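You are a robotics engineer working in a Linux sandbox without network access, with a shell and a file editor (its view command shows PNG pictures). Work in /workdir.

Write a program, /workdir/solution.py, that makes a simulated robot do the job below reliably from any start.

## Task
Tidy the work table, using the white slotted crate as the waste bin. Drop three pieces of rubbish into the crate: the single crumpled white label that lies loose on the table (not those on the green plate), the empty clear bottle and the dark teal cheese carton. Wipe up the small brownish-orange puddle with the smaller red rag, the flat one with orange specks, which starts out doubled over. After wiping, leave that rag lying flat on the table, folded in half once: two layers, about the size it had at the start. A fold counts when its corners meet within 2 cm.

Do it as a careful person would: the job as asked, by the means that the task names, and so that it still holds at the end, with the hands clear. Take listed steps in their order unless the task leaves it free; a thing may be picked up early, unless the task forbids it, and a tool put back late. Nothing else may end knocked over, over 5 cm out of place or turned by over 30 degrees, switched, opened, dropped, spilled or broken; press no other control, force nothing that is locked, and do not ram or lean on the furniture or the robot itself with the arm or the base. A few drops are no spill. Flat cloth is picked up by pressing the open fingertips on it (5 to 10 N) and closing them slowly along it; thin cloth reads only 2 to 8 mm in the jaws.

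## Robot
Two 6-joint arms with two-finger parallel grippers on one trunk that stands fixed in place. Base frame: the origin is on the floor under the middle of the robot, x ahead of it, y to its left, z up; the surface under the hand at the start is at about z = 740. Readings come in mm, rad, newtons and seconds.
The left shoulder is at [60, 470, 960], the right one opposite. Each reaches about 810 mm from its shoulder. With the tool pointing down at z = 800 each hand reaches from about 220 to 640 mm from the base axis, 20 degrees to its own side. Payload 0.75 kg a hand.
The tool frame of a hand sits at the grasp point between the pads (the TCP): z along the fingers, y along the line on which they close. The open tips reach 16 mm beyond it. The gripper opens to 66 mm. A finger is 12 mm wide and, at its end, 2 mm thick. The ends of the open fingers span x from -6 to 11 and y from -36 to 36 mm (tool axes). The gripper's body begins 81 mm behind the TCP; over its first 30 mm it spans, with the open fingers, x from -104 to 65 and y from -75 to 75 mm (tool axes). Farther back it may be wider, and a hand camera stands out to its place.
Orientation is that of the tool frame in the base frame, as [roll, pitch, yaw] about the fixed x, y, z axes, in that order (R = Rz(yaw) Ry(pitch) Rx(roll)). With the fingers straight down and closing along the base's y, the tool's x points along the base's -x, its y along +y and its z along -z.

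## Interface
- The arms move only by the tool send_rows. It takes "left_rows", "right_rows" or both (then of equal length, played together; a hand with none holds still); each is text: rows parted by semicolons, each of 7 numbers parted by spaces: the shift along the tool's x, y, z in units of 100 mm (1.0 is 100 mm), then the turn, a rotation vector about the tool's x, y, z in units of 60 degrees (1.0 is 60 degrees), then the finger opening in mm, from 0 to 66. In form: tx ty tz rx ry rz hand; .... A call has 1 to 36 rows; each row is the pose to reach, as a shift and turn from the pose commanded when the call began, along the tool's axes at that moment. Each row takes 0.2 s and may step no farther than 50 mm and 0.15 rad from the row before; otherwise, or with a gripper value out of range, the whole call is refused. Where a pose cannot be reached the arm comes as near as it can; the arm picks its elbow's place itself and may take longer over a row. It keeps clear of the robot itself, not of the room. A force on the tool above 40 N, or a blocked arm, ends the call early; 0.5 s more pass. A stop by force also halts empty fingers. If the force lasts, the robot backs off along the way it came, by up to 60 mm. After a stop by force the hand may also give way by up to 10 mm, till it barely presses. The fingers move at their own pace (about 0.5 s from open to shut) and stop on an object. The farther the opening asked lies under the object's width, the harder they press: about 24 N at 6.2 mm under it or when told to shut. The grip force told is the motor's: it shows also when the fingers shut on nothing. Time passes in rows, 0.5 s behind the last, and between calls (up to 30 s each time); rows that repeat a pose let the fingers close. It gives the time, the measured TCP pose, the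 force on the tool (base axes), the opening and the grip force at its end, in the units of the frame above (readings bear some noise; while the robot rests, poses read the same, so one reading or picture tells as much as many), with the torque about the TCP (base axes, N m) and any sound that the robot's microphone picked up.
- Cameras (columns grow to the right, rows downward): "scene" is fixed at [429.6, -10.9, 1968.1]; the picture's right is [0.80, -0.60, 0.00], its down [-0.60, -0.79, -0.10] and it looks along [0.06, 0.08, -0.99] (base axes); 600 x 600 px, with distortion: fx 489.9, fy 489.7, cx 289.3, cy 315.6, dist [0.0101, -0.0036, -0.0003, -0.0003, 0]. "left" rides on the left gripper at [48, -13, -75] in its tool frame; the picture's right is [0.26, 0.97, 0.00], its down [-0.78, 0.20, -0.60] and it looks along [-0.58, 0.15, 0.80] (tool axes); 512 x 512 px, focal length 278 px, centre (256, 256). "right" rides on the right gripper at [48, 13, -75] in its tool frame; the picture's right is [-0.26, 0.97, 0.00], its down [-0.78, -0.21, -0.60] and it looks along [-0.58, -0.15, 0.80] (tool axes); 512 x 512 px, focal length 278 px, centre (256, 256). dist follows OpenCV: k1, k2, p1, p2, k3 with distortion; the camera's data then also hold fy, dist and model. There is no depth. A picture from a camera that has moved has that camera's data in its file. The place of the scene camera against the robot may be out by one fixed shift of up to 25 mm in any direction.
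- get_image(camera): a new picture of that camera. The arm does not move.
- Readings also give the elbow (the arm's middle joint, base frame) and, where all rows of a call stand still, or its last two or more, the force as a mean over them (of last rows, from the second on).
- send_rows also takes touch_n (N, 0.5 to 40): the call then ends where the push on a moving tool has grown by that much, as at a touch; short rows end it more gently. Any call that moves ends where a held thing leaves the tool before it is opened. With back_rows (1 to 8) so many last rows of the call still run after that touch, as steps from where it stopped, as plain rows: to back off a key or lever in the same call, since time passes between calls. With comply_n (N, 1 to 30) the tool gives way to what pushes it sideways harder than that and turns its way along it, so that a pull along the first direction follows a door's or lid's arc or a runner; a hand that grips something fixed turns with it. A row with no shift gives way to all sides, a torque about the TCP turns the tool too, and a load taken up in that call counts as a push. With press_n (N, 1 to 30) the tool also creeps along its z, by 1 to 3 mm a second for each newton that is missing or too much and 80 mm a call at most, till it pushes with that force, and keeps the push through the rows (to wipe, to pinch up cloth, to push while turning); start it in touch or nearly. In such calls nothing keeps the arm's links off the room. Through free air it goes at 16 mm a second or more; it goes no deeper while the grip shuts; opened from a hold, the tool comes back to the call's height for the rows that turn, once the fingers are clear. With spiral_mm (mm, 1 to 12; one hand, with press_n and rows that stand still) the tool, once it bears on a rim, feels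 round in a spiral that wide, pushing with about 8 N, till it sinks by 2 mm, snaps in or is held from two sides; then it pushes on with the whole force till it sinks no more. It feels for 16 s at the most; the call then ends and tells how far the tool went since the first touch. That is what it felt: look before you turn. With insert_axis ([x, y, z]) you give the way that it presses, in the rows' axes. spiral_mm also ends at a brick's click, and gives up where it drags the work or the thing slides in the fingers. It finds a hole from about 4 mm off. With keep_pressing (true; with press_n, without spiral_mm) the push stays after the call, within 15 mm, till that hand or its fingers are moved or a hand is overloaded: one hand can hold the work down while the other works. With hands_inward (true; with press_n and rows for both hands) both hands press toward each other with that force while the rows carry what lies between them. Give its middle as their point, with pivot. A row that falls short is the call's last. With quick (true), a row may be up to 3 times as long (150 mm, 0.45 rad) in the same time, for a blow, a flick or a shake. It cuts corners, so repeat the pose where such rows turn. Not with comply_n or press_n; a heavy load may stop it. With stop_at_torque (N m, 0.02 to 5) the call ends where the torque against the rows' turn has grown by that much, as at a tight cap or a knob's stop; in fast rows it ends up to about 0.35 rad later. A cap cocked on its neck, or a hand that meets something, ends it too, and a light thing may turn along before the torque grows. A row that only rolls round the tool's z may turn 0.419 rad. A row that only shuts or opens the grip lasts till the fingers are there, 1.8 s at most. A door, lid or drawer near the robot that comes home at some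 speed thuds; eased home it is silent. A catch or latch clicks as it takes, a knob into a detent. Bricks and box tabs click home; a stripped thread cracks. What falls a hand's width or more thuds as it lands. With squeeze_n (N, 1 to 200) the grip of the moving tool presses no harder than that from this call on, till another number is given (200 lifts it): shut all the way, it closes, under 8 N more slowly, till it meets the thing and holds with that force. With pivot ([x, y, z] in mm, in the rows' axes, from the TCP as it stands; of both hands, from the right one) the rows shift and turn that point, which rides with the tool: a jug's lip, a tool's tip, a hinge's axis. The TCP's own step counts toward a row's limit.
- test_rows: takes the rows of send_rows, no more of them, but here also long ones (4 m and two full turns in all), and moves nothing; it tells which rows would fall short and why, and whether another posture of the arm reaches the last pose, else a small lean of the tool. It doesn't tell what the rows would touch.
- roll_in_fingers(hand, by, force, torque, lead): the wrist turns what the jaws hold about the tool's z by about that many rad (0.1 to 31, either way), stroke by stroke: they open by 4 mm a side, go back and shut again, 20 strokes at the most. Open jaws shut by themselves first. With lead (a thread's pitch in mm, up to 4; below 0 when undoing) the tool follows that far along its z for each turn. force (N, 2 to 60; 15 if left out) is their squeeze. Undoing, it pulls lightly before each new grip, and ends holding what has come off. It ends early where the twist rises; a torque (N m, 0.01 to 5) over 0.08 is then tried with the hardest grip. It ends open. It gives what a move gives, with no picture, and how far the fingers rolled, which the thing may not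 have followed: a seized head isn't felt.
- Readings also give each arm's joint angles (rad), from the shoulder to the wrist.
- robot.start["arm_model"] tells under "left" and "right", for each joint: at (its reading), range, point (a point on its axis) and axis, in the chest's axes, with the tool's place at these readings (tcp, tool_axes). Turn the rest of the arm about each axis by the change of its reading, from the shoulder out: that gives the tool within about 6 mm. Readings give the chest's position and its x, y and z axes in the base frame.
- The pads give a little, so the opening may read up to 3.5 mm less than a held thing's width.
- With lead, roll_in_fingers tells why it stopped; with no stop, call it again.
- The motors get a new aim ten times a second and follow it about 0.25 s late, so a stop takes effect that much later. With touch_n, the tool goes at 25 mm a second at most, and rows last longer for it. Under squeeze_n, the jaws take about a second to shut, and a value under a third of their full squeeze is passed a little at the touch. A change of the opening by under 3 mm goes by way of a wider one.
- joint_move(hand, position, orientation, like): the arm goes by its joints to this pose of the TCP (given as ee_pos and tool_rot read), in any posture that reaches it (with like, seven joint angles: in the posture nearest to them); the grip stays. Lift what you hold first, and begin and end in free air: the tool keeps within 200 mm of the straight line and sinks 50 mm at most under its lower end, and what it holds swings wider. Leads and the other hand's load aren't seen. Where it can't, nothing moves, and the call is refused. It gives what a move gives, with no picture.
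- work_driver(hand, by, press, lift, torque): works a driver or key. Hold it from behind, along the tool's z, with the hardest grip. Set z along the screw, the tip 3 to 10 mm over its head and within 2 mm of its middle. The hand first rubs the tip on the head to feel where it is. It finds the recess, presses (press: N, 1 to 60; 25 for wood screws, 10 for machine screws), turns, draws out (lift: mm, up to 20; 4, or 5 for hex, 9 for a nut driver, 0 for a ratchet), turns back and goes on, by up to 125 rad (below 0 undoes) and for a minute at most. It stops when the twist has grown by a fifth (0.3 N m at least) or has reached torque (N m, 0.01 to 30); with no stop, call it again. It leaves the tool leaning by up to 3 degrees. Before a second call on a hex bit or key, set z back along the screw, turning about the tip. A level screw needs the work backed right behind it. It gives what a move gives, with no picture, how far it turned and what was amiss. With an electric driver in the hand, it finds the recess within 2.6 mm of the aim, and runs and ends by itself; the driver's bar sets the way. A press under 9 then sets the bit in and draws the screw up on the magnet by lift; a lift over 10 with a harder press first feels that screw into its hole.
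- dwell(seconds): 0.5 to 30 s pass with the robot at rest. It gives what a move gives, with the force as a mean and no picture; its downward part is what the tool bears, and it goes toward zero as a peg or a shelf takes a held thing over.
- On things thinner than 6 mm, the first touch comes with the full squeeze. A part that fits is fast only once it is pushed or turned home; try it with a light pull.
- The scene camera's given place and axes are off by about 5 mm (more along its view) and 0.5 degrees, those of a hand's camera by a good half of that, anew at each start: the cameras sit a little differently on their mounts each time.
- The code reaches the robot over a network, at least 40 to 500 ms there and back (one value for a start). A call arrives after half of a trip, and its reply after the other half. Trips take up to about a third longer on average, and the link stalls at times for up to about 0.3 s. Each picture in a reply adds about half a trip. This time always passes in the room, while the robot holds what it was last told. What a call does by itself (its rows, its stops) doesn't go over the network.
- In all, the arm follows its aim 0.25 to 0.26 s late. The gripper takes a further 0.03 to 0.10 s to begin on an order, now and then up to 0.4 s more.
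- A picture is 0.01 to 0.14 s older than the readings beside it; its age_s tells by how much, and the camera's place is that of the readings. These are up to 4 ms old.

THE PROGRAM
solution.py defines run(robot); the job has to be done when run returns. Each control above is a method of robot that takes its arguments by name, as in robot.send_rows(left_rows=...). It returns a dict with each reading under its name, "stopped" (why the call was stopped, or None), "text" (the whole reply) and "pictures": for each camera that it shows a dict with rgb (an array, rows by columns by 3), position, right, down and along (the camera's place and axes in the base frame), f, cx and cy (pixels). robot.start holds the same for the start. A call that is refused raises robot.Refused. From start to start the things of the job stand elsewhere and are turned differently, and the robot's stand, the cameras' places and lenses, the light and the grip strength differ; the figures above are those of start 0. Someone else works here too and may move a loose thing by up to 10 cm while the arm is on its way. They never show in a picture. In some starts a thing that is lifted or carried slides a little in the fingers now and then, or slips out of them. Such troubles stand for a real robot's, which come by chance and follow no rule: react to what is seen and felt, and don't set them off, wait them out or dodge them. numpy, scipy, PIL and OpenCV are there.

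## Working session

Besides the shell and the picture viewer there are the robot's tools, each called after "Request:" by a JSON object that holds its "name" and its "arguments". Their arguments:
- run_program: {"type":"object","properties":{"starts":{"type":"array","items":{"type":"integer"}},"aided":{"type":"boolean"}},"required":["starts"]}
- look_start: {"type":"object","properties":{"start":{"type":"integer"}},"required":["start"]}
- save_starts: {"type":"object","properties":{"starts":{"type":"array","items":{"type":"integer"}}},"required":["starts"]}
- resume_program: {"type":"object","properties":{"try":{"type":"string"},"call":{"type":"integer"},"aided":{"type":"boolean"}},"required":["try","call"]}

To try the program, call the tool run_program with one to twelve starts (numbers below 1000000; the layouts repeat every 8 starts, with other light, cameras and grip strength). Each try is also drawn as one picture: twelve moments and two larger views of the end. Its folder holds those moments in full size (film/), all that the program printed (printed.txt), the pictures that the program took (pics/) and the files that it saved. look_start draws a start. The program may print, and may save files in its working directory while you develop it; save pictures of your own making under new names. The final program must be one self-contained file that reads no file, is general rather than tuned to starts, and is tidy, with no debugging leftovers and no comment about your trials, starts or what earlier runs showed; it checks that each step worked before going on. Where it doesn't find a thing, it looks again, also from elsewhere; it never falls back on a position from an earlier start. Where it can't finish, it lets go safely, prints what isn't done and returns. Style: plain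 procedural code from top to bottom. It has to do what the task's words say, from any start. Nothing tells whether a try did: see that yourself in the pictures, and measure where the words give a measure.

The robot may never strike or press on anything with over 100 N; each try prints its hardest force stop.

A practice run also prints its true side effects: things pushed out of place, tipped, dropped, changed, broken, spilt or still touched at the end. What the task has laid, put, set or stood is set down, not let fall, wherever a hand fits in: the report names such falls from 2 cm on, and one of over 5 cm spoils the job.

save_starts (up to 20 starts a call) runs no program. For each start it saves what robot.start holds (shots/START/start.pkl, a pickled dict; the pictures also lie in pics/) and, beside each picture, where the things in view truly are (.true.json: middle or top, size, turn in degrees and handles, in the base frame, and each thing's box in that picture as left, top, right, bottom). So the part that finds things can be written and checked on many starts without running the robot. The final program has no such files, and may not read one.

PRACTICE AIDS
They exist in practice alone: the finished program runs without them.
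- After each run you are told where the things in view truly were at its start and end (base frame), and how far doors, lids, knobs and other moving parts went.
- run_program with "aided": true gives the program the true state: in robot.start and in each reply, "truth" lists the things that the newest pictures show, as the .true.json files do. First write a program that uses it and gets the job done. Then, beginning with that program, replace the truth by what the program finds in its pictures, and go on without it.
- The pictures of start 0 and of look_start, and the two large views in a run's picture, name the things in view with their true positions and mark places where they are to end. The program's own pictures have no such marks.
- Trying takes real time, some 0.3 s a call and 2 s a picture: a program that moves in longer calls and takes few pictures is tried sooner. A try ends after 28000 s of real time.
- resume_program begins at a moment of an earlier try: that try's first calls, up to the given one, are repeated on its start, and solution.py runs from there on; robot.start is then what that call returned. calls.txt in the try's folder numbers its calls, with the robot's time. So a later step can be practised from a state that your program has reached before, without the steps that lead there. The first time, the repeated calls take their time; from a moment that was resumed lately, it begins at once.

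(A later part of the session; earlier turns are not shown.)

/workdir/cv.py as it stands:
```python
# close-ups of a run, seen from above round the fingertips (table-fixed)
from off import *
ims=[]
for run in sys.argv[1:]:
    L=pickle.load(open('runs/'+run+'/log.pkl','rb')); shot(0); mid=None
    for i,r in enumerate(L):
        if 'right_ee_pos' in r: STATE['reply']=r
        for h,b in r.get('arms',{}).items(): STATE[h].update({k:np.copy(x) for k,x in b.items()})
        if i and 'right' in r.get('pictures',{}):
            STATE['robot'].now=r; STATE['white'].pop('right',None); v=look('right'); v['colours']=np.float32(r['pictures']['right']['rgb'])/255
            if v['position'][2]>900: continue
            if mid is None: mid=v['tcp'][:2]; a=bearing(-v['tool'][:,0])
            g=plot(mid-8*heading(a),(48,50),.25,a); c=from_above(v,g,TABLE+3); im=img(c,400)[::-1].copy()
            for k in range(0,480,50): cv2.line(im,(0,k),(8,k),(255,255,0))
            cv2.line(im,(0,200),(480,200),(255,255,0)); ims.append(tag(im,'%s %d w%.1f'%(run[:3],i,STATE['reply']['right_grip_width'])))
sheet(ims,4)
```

```bash
cd /workdir && wc -l p_*.py && cat p_motion.py && cat x_cl.py
```

```text
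  486 p_job.py
  246 p_motion.py
  308 p_rag.py
  159 p_things.py
  279 p_vision.py
 1478 total
"""Tidy the work table: bin the rubbish, wipe up the puddle, leave the rag folded.

Lengths are in mm and angles in degrees, in the robot's base frame. A pose is a 4 x 4 matrix.
"""
import functools
import itertools

import cv2
import numpy as np
from scipy.ndimage import binary_fill_holes
from scipy.optimize import least_squares
from scipy.spatial.transform import Rotation

TABLE = 740.0
TIP = 16.0                      # the fingertips lie this far beyond the TCP
OPEN = 66.0
UPPER_ARM, FOREARM, HAND = 305.8, 300.0, 200.0
JOINT_LOW = np.radians([-170, -85, 20, -100, 14, -170])
JOINT_HIGH = np.radians([170, 80.5, 162, 100, 124, 170])
CRATE, CRATE_INSIDE = (461.0, 323.0), (415.0, 280.0)        # sides of its rim and of its floor
CRATE_FLOOR, CRATE_TOP = TABLE + 6, TABLE + 145
BOTTLE_TOP, BOTTLE_AXIS = TABLE + 157, TABLE + 24           # standing and lying
HANDLES = (0.43, 0.84, 0.7, 0.11, 0.31)     # how far along the fold the upper layer may be pinched
INSET = 9.1                     # pinched nearer to its edge, the upper layer escapes; farther in, both layers come
CARTON_FACES = ((122, 58, 35), (122, 35, 58), (58, 35, 122))    # sides of the top face, and its height
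SAFE = 955.0                    # a hand at this height passes over all on the table
STAND_EDGE = 188.0              # the robot's own stand overhangs the table this far
WORK_MIDDLE, WORK_HALF = np.array([430.0, 90.0]), (270, 440)
CRATE_AREA_MIDDLE, CRATE_AREA_HALF = np.array([650.0, 200.0]), (260, 420)
DOWN = np.array([0.0, 0.0, -1.0])

STATE = {}                      # the robot, its last reply, and what is known of each arm
KNOWN = {}                      # where the things are


class Trouble(Exception):
    """A step cannot be done."""


# ---------------------------------------------------------------- geometry

def heading(angle):
    return np.array([np.cos(np.radians(angle)), np.sin(np.radians(angle))])


def bearing(vector):
    return np.degrees(np.arctan2(vector[1], vector[0]))


def wrap(angle, period=360):
    return (angle + period / 2) % period - period / 2


def length(vector):
    return float(np.linalg.norm(vector))


def turning(vector):
    return Rotation.from_rotvec(vector, degrees=True).as_matrix()


def make_pose(point, axes):
    pose = np.eye(4)
    pose[:3, :3], pose[:3, 3] = axes, point
    return pose


def leaning(lean):
    return turning([lean[1], -lean[0], 0])


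def pose_at(xy, z, yaw, lean=(0, 0)):
    """Fingers down, hand camera looking along `yaw`; the fingers then lean along the vector `lean`."""
    axes = leaning(lean) @ turning([0, 0, yaw]) @ np.diag([-1.0, 1.0, -1.0])
    return make_pose([xy[0], xy[1], z], axes)


def shifted(pose, xy=(0, 0), z=0):
    return make_pose(pose[:3, 3] + [xy[0], xy[1], z], pose[:3, :3])


def joints(hand, pose):
    """Waist, upper arm, elbow and wrist angles for a pose, be they within their limits or not."""
    axes = STATE[hand]['twist'].T @ pose[:3, :3]
    x, y, z = pose[:3, 3] - HAND * axes[:, 2] - STATE[hand]['shoulder']
    cosine = np.clip((x * x + y * y + z * z - UPPER_ARM ** 2 - FOREARM ** 2) / (2 * UPPER_ARM * FOREARM), -1, 1)
    bend = np.arccos(cosine)
    upper = np.arctan2(np.hypot(x, y), z) - np.arctan2(FOREARM * np.sin(bend), UPPER_ARM + FOREARM * cosine)
    waist = np.arctan2(y, x)
    wrist = Rotation.from_euler('ZY', [waist, upper + bend]).inv() * Rotation.from_matrix(axes)
    return np.r_[waist, upper, bend, wrist.as_euler('ZYZ')]


def allowed(angles):
    return np.all((angles > JOINT_LOW) & (angles < JOINT_HIGH))


def pose_of_joints(hand, angles):
    waist, upper, bend = angles[:3]
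    forearm = Rotation.from_euler('ZY', [waist, upper + bend])
    tool = forearm * Rotation.from_euler('ZYZ', angles[3:])
    point = (Rotation.from_euler('ZY', [waist, upper]).apply([0, 0, UPPER_ARM])
             + forearm.apply([0, 0, FOREARM]) + tool.apply([0, 0, HAND]))
    return make_pose(STATE[hand]['shoulder'] + point, STATE[hand]['twist'] @ tool.as_matrix())


def outward(hand, xy):
    return bearing(np.asarray(xy) - STATE[hand]['shoulder'][:2])


def can_reach(hand, pose, spare):
    """Whether the arm can take the pose, and one a little farther out and lower too."""
    farther = shifted(pose, spare * heading(outward(hand, pose[:2, 3])), -spare)
    return allowed(joints(hand, pose)) and allowed(joints(hand, farther))


# ---------------------------------------------------------------- motion

def begin(robot):
    STATE.update(robot=robot, reply=robot.start, white={})
    KNOWN.clear()
    KNOWN.update({'binned': [], 'seen in crate': {}, 'not done': {}, 'label roll': np.zeros(2)})
    for hand in ('left', 'right'):
        shoulder = np.add(robot.start['chest position'], robot.start['arm_model'][hand]['point'][1])
        STATE[hand] = {'shoulder': shoulder, 'twist': np.eye(3), 'mount': np.zeros(3), 'lag': np.zeros(3),
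                       'grip': width(hand), 'brightest': 0}
        STATE[hand]['aim'] = measured(hand)
        STATE[hand]['in_camera'] = np.linalg.inv(camera_pose(robot.start['pictures'][hand])) @ measured(hand)


def camera_pose(picture):
    return make_pose(picture['position'], np.transpose([picture['right'], picture['down'], picture['along']]))


def measured(hand):
    axes = Rotation.from_euler('xyz', STATE['reply'][hand + '_tool_rot']).as_matrix()
    return make_pose(STATE['reply'][hand + '_ee_pos'], STATE[hand]['twist'] @ axes)


def place(hand):
    return np.array(STATE['reply'][hand + '_ee_pos'])


def width(hand):
    return STATE['reply'][hand + '_grip_width']


def aim(hand):
    return STATE[hand]['aim']


def play(hand, poses, grip=None, hold=0, **options):
    """Send the hand through the poses while the fingers go to `grip`. True if nothing stopped it."""
    arm = STATE[hand]
    grips = np.linspace(arm['grip'], arm['grip'] if grip is None else grip, len(poses) + 1)[1:]
    steps = list(zip(poses, grips)) + [(poses[-1], grips[-1])] * hold
    sunk = 0.0
    for first in range(0, len(steps), 24):
        batch = [(shifted(pose, z=sunk), opening) for pose, opening in steps[first:first + 24]]
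        axes = arm['twist'].T @ arm['aim'][:3, :3]
        rows = [np.r_[axes.T @ (pose - arm['aim'])[:3, 3] / 100,
                      Rotation.from_matrix(arm['aim'][:3, :3].T @ pose[:3, :3]).as_rotvec(degrees=True) / 60,
                      np.clip(opening, 0, OPEN)] for pose, opening in batch]
        if 'press_n' in options:
            options['insert_axis'] = (axes.T @ DOWN).tolist()
        text = ';'.join(' '.join(f'{value:.5f}' for value in row) for row in rows)
        reply = STATE['reply'] = STATE['robot'].send_rows(**{hand + '_rows': text}, **options)
        arm['aim'], arm['grip'] = batch[-1]
        if reply['stopped'] or 'out of reach' in reply['text']:
            arm['aim'] = measured(hand)
            return False
        if 'press_n' in options:
            creep = place(hand)[2] - 16 - arm['aim'][2, 3]      # pressing leaves the aim under the hand
            arm['aim'], sunk = shifted(arm['aim'], z=creep), sunk + creep
    return True


def slide(hand, goal, grip=None, step=30, rows=1, **options):
    """Move in a straight line, at most `step` mm a row."""
    start = aim(hand)
    shift = (goal - start)[:3, 3]
    turn = Rotation.from_matrix(goal[:3, :3] @ start[:3, :3].T).as_rotvec(degrees=True)
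    count = int(np.ceil(max(rows, length(shift) / step, length(turn) / 7)))
    poses = [make_pose(start[:3, 3] + share * shift, turning(share * turn) @ start[:3, :3])
             for share in np.arange(1, count + 1) / count]
    return play(hand, poses, grip, **options)


def nudge(hand, xy=(0, 0), z=0, **options):
    return slide(hand, shifted(aim(hand), xy, z), **options)


def swing(hand, goal, grip=None, step=40):
    """Move through free air by the joints, no lower than the straight line."""
    first, last = joints(hand, aim(hand)), joints(hand, goal)
    for count in range(1, 200):
        poses = [aim(hand)]
        for share in np.arange(1, count + 1) / count:
            pose = pose_of_joints(hand, first + share * (last - first))
            poses.append(shifted(pose, z=max(0, aim(hand)[2, 3] * (1 - share) + goal[2, 3] * share - pose[2, 3])))
        if all(length((b - a)[:3, 3]) < step and length((b - a)[:3, :3]) < 0.19 for a, b in zip(poses, poses[1:])):
            break
    return play(hand, poses[1:], grip)


def press(hand, force):
    """Creep straight down until the fingertips bear with this force."""
    for turn in range(5):
        height = place(hand)[2]
        nudge(hand, rows=8, press_n=force)
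        if turn and abs(place(hand)[2] - height) < 0.7:
            break


def rise(hand, height, **options):
    """Let off the sideways lag of the joints, then go straight up."""
    here = place(hand)
    slide(hand, make_pose([here[0], here[1], aim(hand)[2, 3]], aim(hand)[:3, :3]))
    return slide(hand, make_pose(here + [0, 0, height + 8], aim(hand)[:3, :3]), **options)


def tips_on(xy, z, yaw, lean=(0, 0)):
    """The pose that puts the middle of the fingertips at this place."""
    pose = pose_at(xy, z, yaw, lean)
    return make_pose(pose[:3, 3] - TIP * pose[:3, 2], pose[:3, :3])


def against_creep(hand, pose, creep):
    """The shift that makes up for the soft arm, which slips outwards by `creep` as it goes straight down."""
    return -creep * heading(outward(hand, pose[:2, 3]))


def come_down(hand, pose, clearance, within=1.5):
    """Arrive this far above the pose. Coming in along the same slope each time, the joints trail alike."""
    arm, out = STATE[hand], outward(hand, pose[:2, 3])
    run_in = -14 * heading(out) + 10 * heading(out + 90)
    for _ in range(4):
        goal = shifted(pose, arm['lag'][:2], clearance + arm['lag'][2])
        slide(hand, shifted(goal, run_in, 42))
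        if not slide(hand, goal, step=15):
            return False
        miss = pose[:3, 3] + [0, 0, clearance] - place(hand)
        arm['lag'] = np.clip(arm['lag'] + miss, -16, 16)
        if length(miss[:2]) < within and abs(miss[2]) < 7:
            break
    return True


def _run(robot):
    restore(robot); hand='right'; KNOWN['not done']={}
    def say(t): print(t,place(hand),width(hand),STATE['reply']['right_grip_force']); look(hand)
    say('start')
    nudge(hand,grip=0,rows=3,press_n=3); say('again')
    if STATE['reply']['right_grip_force']<4:
        STATE[hand]['grip']=0; nudge(hand,grip=0,rows=3); say('plain')
    if STATE['reply']['right_grip_force']<4:
        nudge(hand,grip=5,rows=1,press_n=3); nudge(hand,grip=0,rows=1,hold=2,press_n=3); say('wider')
    lift_off(hand,5); say('lifted')
```

Request:
{"name": "resume_program", "arguments": {"try": "056_start199", "call": 51, "aided": true}}

```text
start 199: the program ran to its end; ended at 88 s after 10 calls; force stops 0; side effects: wiping rag is still touched; picture: runs/059_start199/film.png
truly, at the start (base frame, mm): crumpled label middle [360.0, 200.0, 742.0], its own corners [[342.0, 220.0, 740.0], [338.0, 184.0, 742.0], [378.0, 180.0, 742.0], [382.0, 216.0, 740.0]], 100% lying open; slotted crate middle [760.0, 337.0, 812.0], turned -150.0 degrees; empty bottle middle [445.0, 132.0, 817.0], turned 116.0 degrees; cheese carton middle [320.0, 100.0, 757.0], turned -90.0 degrees; small rag middle [380.0, -20.0, 742.0], its own corners [[278.0, -24.0, 740.0], [300.0, -20.0, 743.0], [465.0, -64.0, 744.0], [446.0, -92.0, 740.0]], 69% lying open; white work table top [588.0, -83.0, 740.0], turned -90.0 degrees; bottle cap middle [445.0, 132.0, 888.0], turned 116.0 degrees; paper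 label middle [542.0, -141.0, 751.0], its own corners [[557.0, -165.0, 745.0], [565.0, -126.0, 748.0], [528.0, -119.0, 762.0], [518.0, -157.0, 753.0]], 100% lying open; paper label middle [526.0, -175.0, 750.0], its own corners [[505.0, -192.0, 756.0], [510.0, -152.0, 756.0], [548.0, -157.0, 746.0], [543.0, -197.0, 745.0]], 100% lying open; paper label middle [540.0, -151.0, 751.0], its own corners [[516.0, -141.0, 761.0], [552.0, -126.0, 752.0], [566.0, -162.0, 746.0], [528.0, -177.0, 749.0]], 100% lying open; glue cap middle [461.0, -271.0, 753.0], turned -56.0 degrees; paper label middle [537.0, -206.0, 748.0], its own corners [[516.0, -188.0, 753.0], [520.0, -228.0, 753.0], [559.0, -223.0, 746.0], [554.0, -184.0, 743.0]], 100% lying open; paper label middle [581.0, -115.0, 750.0], its own corners [[608.0, -107.0, 750.0], [573.0, -89.0, 759.0], [554.0, -123.0, 751.0], [589.0, -141.0, 743.0]], 100% lying open; bottle cap middle [690.0, -64.0, 888.0], turned -94.0 degrees; paper label middle [565.0, -163.0, 745.0], its own corners [[575.0, -189.0, 744.0], [591.0, -152.0, 744.0], [554.0, -137.0, 749.0], [539.0, -174.0, 748.0]], 100% lying open; paper label middle [585.0, -125.0, 749.0], its own corners [[605.0, -106.0, 751.0], [604.0, -145.0, 744.0], [564.0, -144.0, 746.0], [566.0, -105.0, 754.0]], 100% lying open
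truly, at the end (base frame, mm): crumpled label middle [360.0, 200.0, 742.0], its own corners [[342.0, 220.0, 740.0], [338.0, 184.0, 742.0], [378.0, 180.0, 742.0], [382.0, 216.0, 740.0]], 100% lying open; slotted crate middle [760.0, 337.0, 812.0], turned -150.0 degrees; empty bottle middle [445.0, 132.0, 817.0], turned 116.0 degrees; cheese carton middle [320.0, 100.0, 757.0], turned -90.0 degrees; small rag middle [330.0, -216.0, 743.0], its own corners [[230.0, -230.0, 740.0], [250.0, -225.0, 745.0], [415.0, -256.0, 744.0], [403.0, -279.0, 740.0]], 66% lying open; white work table top [588.0, -83.0, 740.0], turned -90.0 degrees; glue cap middle [461.0, -271.0, 753.0], turned -56.0 degrees; paper label middle [526.0, -175.0, 750.0], its own corners [[505.0, -192.0, 756.0], [510.0, -152.0, 756.0], [548.0, -157.0, 746.0], [543.0, -197.0, 745.0]], 100% lying open; paper label middle [537.0, -206.0, 748.0], its own corners [[516.0, -188.0, 753.0], [520.0, -228.0, 753.0], [559.0, -223.0, 746.0], [554.0, -184.0, 743.0]], 100% lying open; paper label middle [545.0, -218.0, 748.0], its own corners [[521.0, -204.0, 751.0], [531.0, -242.0, 753.0], [569.0, -233.0, 746.0], [559.0, -194.0, 745.0]], 100% lying open; paper label middle [540.0, -151.0, 751.0], its own corners [[516.0, -141.0, 761.0], [552.0, -126.0, 752.0], [566.0, -162.0, 746.0], [528.0, -177.0, 749.0]], 100% lying open; paper label middle [542.0, -141.0, 751.0], its own corners [[557.0, -165.0, 745.0], [565.0, -126.0, 748.0], [528.0, -119.0, 762.0], [518.0, -157.0, 753.0]], 100% lying open; paper label middle [553.0, -232.0, 749.0], its own corners [[565.0, -207.0, 746.0], [528.0, -219.0, 752.0], [542.0, -256.0, 757.0], [578.0, -244.0, 746.0]], 100% lying open; paper label middle [554.0, -193.0, 745.0], its own corners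 [[566.0, -219.0, 744.0], [529.0, -205.0, 750.0], [543.0, -167.0, 746.0], [580.0, -182.0, 743.0]], 100% lying open; paper label middle [556.0, -237.0, 748.0], its own corners [[583.0, -243.0, 744.0], [562.0, -210.0, 743.0], [529.0, -231.0, 751.0], [551.0, -265.0, 753.0]], 100% lying open; paper label middle [565.0, -163.0, 745.0], its own corners [[575.0, -189.0, 744.0], [591.0, -152.0, 744.0], [554.0, -137.0, 749.0], [539.0, -174.0, 748.0]], 100% lying open
start [ 316.2 -212.2  758. ] 1.8 1.0
again [ 316.2 -211.8  758. ] 1.8 1.2
plain [ 316.1 -211.6  758. ] 1.8 1.3
wider [ 316.1 -211.   757.9] 1.4 22.0
lifted [ 311.9 -214.9  767.1] 1.4 22.2
TRUE [ 20.  -7.  10. -24.] = [21. 26.] top 758 open 0.66 calls 11 cpu 0
```

```bash
cd /workdir && python cv.py 059_start199; cat p_rag.py
```

```text
# ---------------------------------------------------------------- wiping and folding

def cloth_shade(colours):
    return redness(colours).clip(0.25, 1) - 0.25


def with_maps(rag):
    """The rag with maps of its silhouette and of its specks, in cells of 1 mm."""
    grid = plot(rag['middle'], 170, 1.0)
    colours = np.nan_to_num(from_above(rag['view'], grid, rag['z']))
    cloth = cv2.fillPoly(np.zeros(grid.shape[:2], np.uint8), [np.int32(np.round(rag['outline'] - grid[0, 0]))], 1)
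    cloth = grown(grown(cloth, 9), -9)
    share = colours[..., 1] / (colours[..., 0] + 0.05)
    specks = grown(cloth, -3) * (share - np.median(share[cloth]) - 0.04).clip(0, 0.15)
    return dict(rag, corner=grid[0, 0], silhouette=blur(cloth, 2), specks=np.sqrt(blur(specks, 2)))


def sample(rag, feature, grid):
    return cv2.remap(rag[feature], np.float32(grid - rag['corner']), None, cv2.INTER_LINEAR)


def in_rag(rag, points):
    """Places as distances along the fold and from it."""
    return (points - rag['origin']) @ np.array([rag['along'], rag['across']]).T


def fold_marks(rag):
    """The near and far corners of both layers, and a handle for each on the upper layer's edge."""
    middle = rag['origin'] + rag['long'] / 2 * rag['along'] + 65 * rag['across']
    edge = flap_edge(rag['view'], plot(middle, (rag['long'] / 2 + 8, 45), 0.5, rag['angle']))
    outline, traced = in_rag(rag, rag['outline']), in_rag(rag, edge)
    share = traced[:, 0] / rag['long']
    near, far = traced[abs(share - 0.13) < 0.06], traced[share > 0.8]
    handles = [edge[abs(share - wanted) < 0.03] for wanted in HANDLES]
    if min(map(len, [near, far, *handles])) < 2:
        raise Trouble('the upper layer of the rag does not show')
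    under = [outline[np.argmax(outline @ [-1, 0.8])] + [1, -1], outline[np.argmax(outline @ [1, 0.8])] + [2, 0]]
    over = [near[np.argmax(near @ [-0.42, 1])] - [4, 7], far[np.argmax(far @ [1, 1])] - [0, 3]]     # less the shadow
    under, over = (rag['origin'] + corners @ np.array([rag['along'], rag['across']]) for corners in (under, over))
    slopes = [np.clip(wrap(bearing(part[-1] - part[0]) - rag['angle']), -45, 20) for part in handles]
    return {'under': under, 'over': over, 'handles': [part.mean(axis=0) for part in handles],
            'headings': rag['angle'] + np.array(slopes), 'edge': traced}


def follow(rag, marks, latest, feature, band, spot, radius, guess, turns, reach=36):
    """Where a piece of the rag round `spot` is in a later view, and how far it has turned.

    The piece is cut to a band of distances beyond the upper layer's edge.
    """
    image = sample(latest, feature, plot(guess, radius + reach, 1.0, rag['angle']))
    unlikely = 0.15 / radius * np.linalg.norm(plot(np.zeros(2), reach + 0.5, 1.0) + 0.5, axis=-1)
    best = (-1, guess, 0)
    for turn in turns:
        piece = plot(spot, radius, 1.0, rag['angle'] - turn)
        along, across = np.moveaxis(in_rag(rag, piece), -1, 0)
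        over_edge = across - np.interp(along, *marks['edge'].T)
        mask = (over_edge > band[0]) & (over_edge < band[1]) & (across > 8)
        mask = np.float32(mask & (np.linalg.norm(piece - spot, axis=-1) < radius))
        fit = cv2.matchTemplate(image, sample(rag, feature, piece), cv2.TM_CCOEFF_NORMED, mask=mask)
        _, score, _, (column, row) = cv2.minMaxLoc(np.nan_to_num(fit, posinf=0, neginf=0).clip(-1, 1) - unlikely)
        if score > best[0]:
            best = (score, guess + (column - reach) * rag['along'] - (row - reach) * rag['across'], turn)
    return best[1:]


def carried(points, old, new, turn):
    return new + (np.array(points) - old) @ turning([0, 0, turn])[:2, :2].T


def marks_now(rag, marks, latest):
    """The marks, followed into a later view: the lower layer by its outline, the upper one by its specks.

    Each layer is matched as a whole first, and then piece by piece, since it bends.
    """
    track = functools.partial(follow, with_maps(rag), marks, with_maps(latest))
    middle, flap = marks['under'].mean(axis=0), marks['over'].mean(axis=0)
    moved, turned = latest['centre'] - rag['centre'], wrap(latest['angle'] - rag['angle'], 180)
    at, turn = track('silhouette', (-12, 99), middle, 125, middle + moved, turned + np.arange(-15, 16, 1.5))
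    pieces = zip(((-40, 99), (26, 99)), marks['under'], (50, 105), carried(marks['under'], middle, at, turn))
    under = [track('silhouette', *piece, turn + np.arange(-12, 13, 2), 20)[0] for piece in pieces]
    at, turn = track('specks', (-99, 1), flap, 110, flap + moved + 8 * rag['across'], turned + np.arange(-24, 13, 2))
    spots = [*marks['over'], *marks['handles']]
    places, turns = zip(*(track('specks', (-99, 1), spot, 64, guess, turn + np.arange(-12, 13, 1.5), 16)
                          for spot, guess in zip(spots, carried(spots, flap, at, turn))))
    return {'under': np.array(under), 'over': np.array(places[:2]), 'handles': places[2:],
            'headings': marks['headings'] + turns[2:]}


def edge_beyond(view, spot, pose, outwards):
    """How far outwards of the spot a close view has the upper layer's edge; NaN if it does not show.

    A corner may lead a long trace astray, and a shadow a short one: the middle one of three counts.
    """
    near, readings = heading(bearing(pose[:, 0])), []
    for half in (23.5, 13, 9):
        edge = flap_edge(view, plot(spot + (half - 12) * near, (half, 13), 0.5, bearing(near)), shadowed=True)
        beside = [(point - spot) @ outwards for point in edge if abs((point - spot) @ near - 4) < 6]
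        readings.append(np.mean(beside) if beside else np.nan)
    return np.median(readings)


def inset(hand, outwards):
    """How far inside the upper layer's edge the inner fingertip stands."""
    view = look(hand)
    tool = STATE[hand]['twist'] @ view['tool']
    return width(hand) / 2 + edge_beyond(view, (view['tcp'] + TIP * tool[:, 2])[:2], tool, outwards)


def lift_off(hand, height):
    """Take the fingertips off the cloth. The soft arm would slip inwards as it rises, and drag the cloth."""
    goal = place(hand)[2] + height
    nudge(hand, -against_creep(hand, aim(hand), 3), 24, step=5)
    for _ in range(4):
        if place(hand)[2] < goal - 1:
            nudge(hand, z=goal - place(hand)[2], step=8)


def land(hand, view, spot, pose, opening, force, outwards=None):
    """Press the fingertips on the rag, checking from close by that they are at the spot.

    Given the way `outwards` across the upper layer's edge, they are set astride that edge to the millimetre.
    """
    go_above(hand, pose, 65, opening)
    shift, bias = np.zeros(2), 0
    for leeway in (0, 0.2, 0.5, 1):
        come_down(hand, shifted(pose, shift), 24, 4)
        close = look(hand)
        shift = drift(view, close, spot, TABLE + 3, cloth_shade)
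        if shift is not None and outwards is not None:
            edge = edge_beyond(close, spot + shift, pose, outwards)
            shift += (bias + (edge if abs(edge) < 5 else 0)) * outwards     # a finger may hide the edge
        if shift is None or not length(shift) < 32:
            break
        come_down(hand, shifted(pose, shift + against_creep(hand, pose, 2.5)), 18, 0.9)
        press(hand, force)
        if outwards is None:
            now = drift(view, look(hand), spot, TABLE + 3, cloth_shade)
            if now is not None and length(pose[:2, 3] + now - place(hand)[:2]) < 7:
                return True
        else:
            miss = inset(hand, outwards) - INSET
            if -1.1 - leeway < miss < 1.05 + leeway / 2:
                return True
            bias += 0.5 * np.nan_to_num(miss).clip(-3, 3)
        lift_off(hand, 20)
    go_clear(hand)
    return False


def still_wet(hand, puddle):
    """What is left of the puddle; None if the table is clean there."""
    view = watch(hand, puddle['middle'], TABLE, 290)
    grid = plot(puddle['middle'], puddle['long'] / 2 + 30, 0.75)
    colours = blur(from_above(view, grid), 1)
    table = np.isfinite(colours[..., 0]) & ~grown(redness(colours) > 0.25, 8)
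    wet = grown(grown(table & (tan(colours) > np.percentile(tan(colours)[table], 30) + 0.07), -2), 2)
    return dict(puddle, middle=grid[wet].mean(axis=0)) if wet.sum() * 0.75 ** 2 > 40 else None


def wipe_puddle():
    """Press on the rag and draw it flat, broadside on, right over the puddle."""
    hand = 'right'
    rag = seek(hand, find_rag)
    if rag is None:
        raise Trouble('the small rag was not found')
    calibrate(hand, rag, find_rag, cloth_shade, 20, slope=0.015)        # it is thicker at the fold
    puddle = seek(hand, find_puddle)
    if puddle is None:
        raise Trouble('the puddle was not found')
    for _ in range(5):
        rag = KNOWN['rag'] = seek(hand, find_rag, rag)
        if rag is None:
            raise Trouble('the small rag was not found')
        centre = rag['centre']
        straight = bearing(puddle['middle'] - centre)
        askew = wrap(straight - rag['angle'] + 90, 180)
        way = heading(straight - askew + np.clip(0.75 * askew, -30, 30))
        offsets = rag['outline'] - centre
        lane = offsets[abs(offsets @ heading(bearing(way) + 90)) < 20] @ way
        spot = centre + min(36, lane.max() - 20) * way
        stroke = way * ((puddle['middle'] - centre) @ way - lane.min() + puddle['long'] / 2)
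        yaw = outward(hand, spot) + wrap(rag['angle'] + 90 - outward(hand, spot), 180)
        pose, opening = best_grip(hand, 'rag', np.r_[spot, TABLE], TIP, [(yaw, 24, 0)])
        if not land(hand, rag['view'], spot, pose, opening, 4):
            continue
        goal = place(hand)[:2] + stroke
        for _ in range(3):
            if nudge(hand, goal - place(hand)[:2], step=10, press_n=4):
                break
            press(hand, 4)
        go_clear(hand)
        rag = KNOWN['rag'] = dict(rag, middle=rag['middle'] + stroke)
        puddle = still_wet(hand, puddle)
        if puddle is None:
            return
    raise Trouble('some of the puddle is left')


def pull_upper_layer(hand, view, handle, angle, pull, roll):
    """Pinch the free edge of the upper layer and draw it along just over the lower one.

    One finger presses on the layer and stands still, so as not to crease the lower one.
    The other, which `roll` lifts a little, sweeps the edge up against it.
    Returns how many layers the pinch held, or None if the fingers could not be set on the edge.
    """
    outwards = heading(angle - 90)
    yaw = outward(hand, handle) + wrap(angle - outward(hand, handle), 180)
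    leans = sorted(range(-16, 40, 4), key=abs)
    poses = (tips_on(handle, TABLE, yaw, roll * outwards + lean * heading(yaw)) for lean in leans)
    stand = obstacles('rag')[0]
    pose = next((pose for pose in poses if can_reach(hand, pose, 10) and clearance(pose, 20, stand) > -13), None)
    if pose is None or not land(hand, view, handle, pose, 20, 3, outwards):
        return None
    shut(hand, 3, -0.66 * outwards)
    layers = 0 if not holds(hand) or STATE['reply'][hand + '_grip_force'] < 4 else 1 if width(hand) < 1.55 else 2
    if layers == 2:     # opening on the cloth smooths the crease out again
        nudge(hand, grip=22, rows=8, hold=1, press_n=3)
    goal = place(hand) + np.r_[pull, 6]
    lift_off(hand, 5)
    for _ in range(9 if layers == 1 else 0):
        miss = goal - place(hand)
        if length(miss[:2]) < 2 or not holds(hand):
            break
        nudge(hand, 0.6 * miss[:2], 0.5 * miss[2], step=4)
    nudge(hand, grip=22, rows=5)
    go_clear(hand)
    return layers


def fold_rag():
    """Bring the corners of the upper layer onto those of the lower one.

    A pull at the middle of its edge turns the whole layer. An end that stays open is then pulled by itself.
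    """
    hand, roll, near_limit, tries = 'right', 4, 16.5, [3, 2, 2, 4, 2]
    rag = latest = seek(hand, find_rag, KNOWN.get('rag'))
    if rag is None:
        raise Trouble('the small rag was not found')
    marks = now = fold_marks(rag)
    while True:
        near, far = now['under'] - now['over']
        near_open, far_open = length(near) > near_limit, length(far) > 16
        if not (near_open or far_open):
            return
        if not far_open:        # a ridge has taken up the pull, and makes the near gap look smaller
            near_limit = 15
        useful = [(which, share) for which, share in enumerate(HANDLES)
                  if tries[which] and (near_open or share > 0.5) and (far_open or share < 0.4)]
        if not useful:
            raise Trouble(f'the corners of the rag still look {length(near):.0f} and {length(far):.0f} mm apart')
        which, share = useful[0]
        gap = near + (far - near) * (share - 0.13) / 0.83
        pull = sum(gain * (gap @ rag[way]) * rag[way] for way, gain in (('along', 0.52), ('across', 0.42 + share)))
        layers = pull_upper_layer(hand, latest['view'], now['handles'][which], now['headings'][which], pull, roll)
        creased = layers and share > 0.2        # pinched there again, the cloth would come up with both layers
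        tries[which] = 0 if creased else tries[which] - 1
        roll = np.clip(roll + {0: -1.2, 2: 1.5}.get(layers, 0), 1.5, 6)
        latest = seek(hand, find_rag, latest)
        if latest is None:
            raise Trouble('the small rag was not found again')
        now = marks_now(rag, marks, latest)


# ---------------------------------------------------------------- the job

def let_go(hand):
    """Put down what the hand holds, and take the hand out of the way."""
    if holds(hand) and STATE[hand]['grip'] < 1:
        for _ in range(4):
            height = place(hand)[2]
            press(hand, 4)
            if place(hand)[2] > height - 10:
                break
        nudge(hand, grip=OPEN, rows=10)
    go_clear(hand)
    swing(hand, rest_pose(hand), OPEN)


def attempt(what, hand, step, *arguments):
    """Do one step. If it fails, note why and let go safely."""
    try:
        step(*arguments)
        KNOWN['not done'].pop(what, None)
    except (Trouble, STATE['robot'].Refused, ValueError, cv2.error) as trouble:
        KNOWN['not done'][what] = trouble
        let_go(hand)
    return what not in KNOWN['not done']


def run(robot):
    begin(robot)
    rubbish = [('label', find_label, take_label), ('bottle', find_bottle, take_bottle),
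               ('carton', find_carton, take_carton)]
    try:
        attempt('looking over the table', 'left', survey)
        for _ in range(2):      # a piece that was hemmed in may be free once the others are gone
            rubbish = [piece for piece in rubbish
                       if not attempt(f'binning the {piece[0]}', 'left', bin_rubbish, *piece)]
        attempt('parking the left arm', 'left', park, 'left')
        attempt('wiping up the puddle', 'right', wipe_puddle)
        attempt('folding the rag', 'right', fold_rag)
        attempt('parking the right arm', 'right', park, 'right')
    except robot.Refused as refusal:
        KNOWN['not done']['all later steps, since an arm cannot be moved clear'] = refusal
    for what, why in KNOWN['not done'].items():
        print(f'Not done: {what}: {why}')
```

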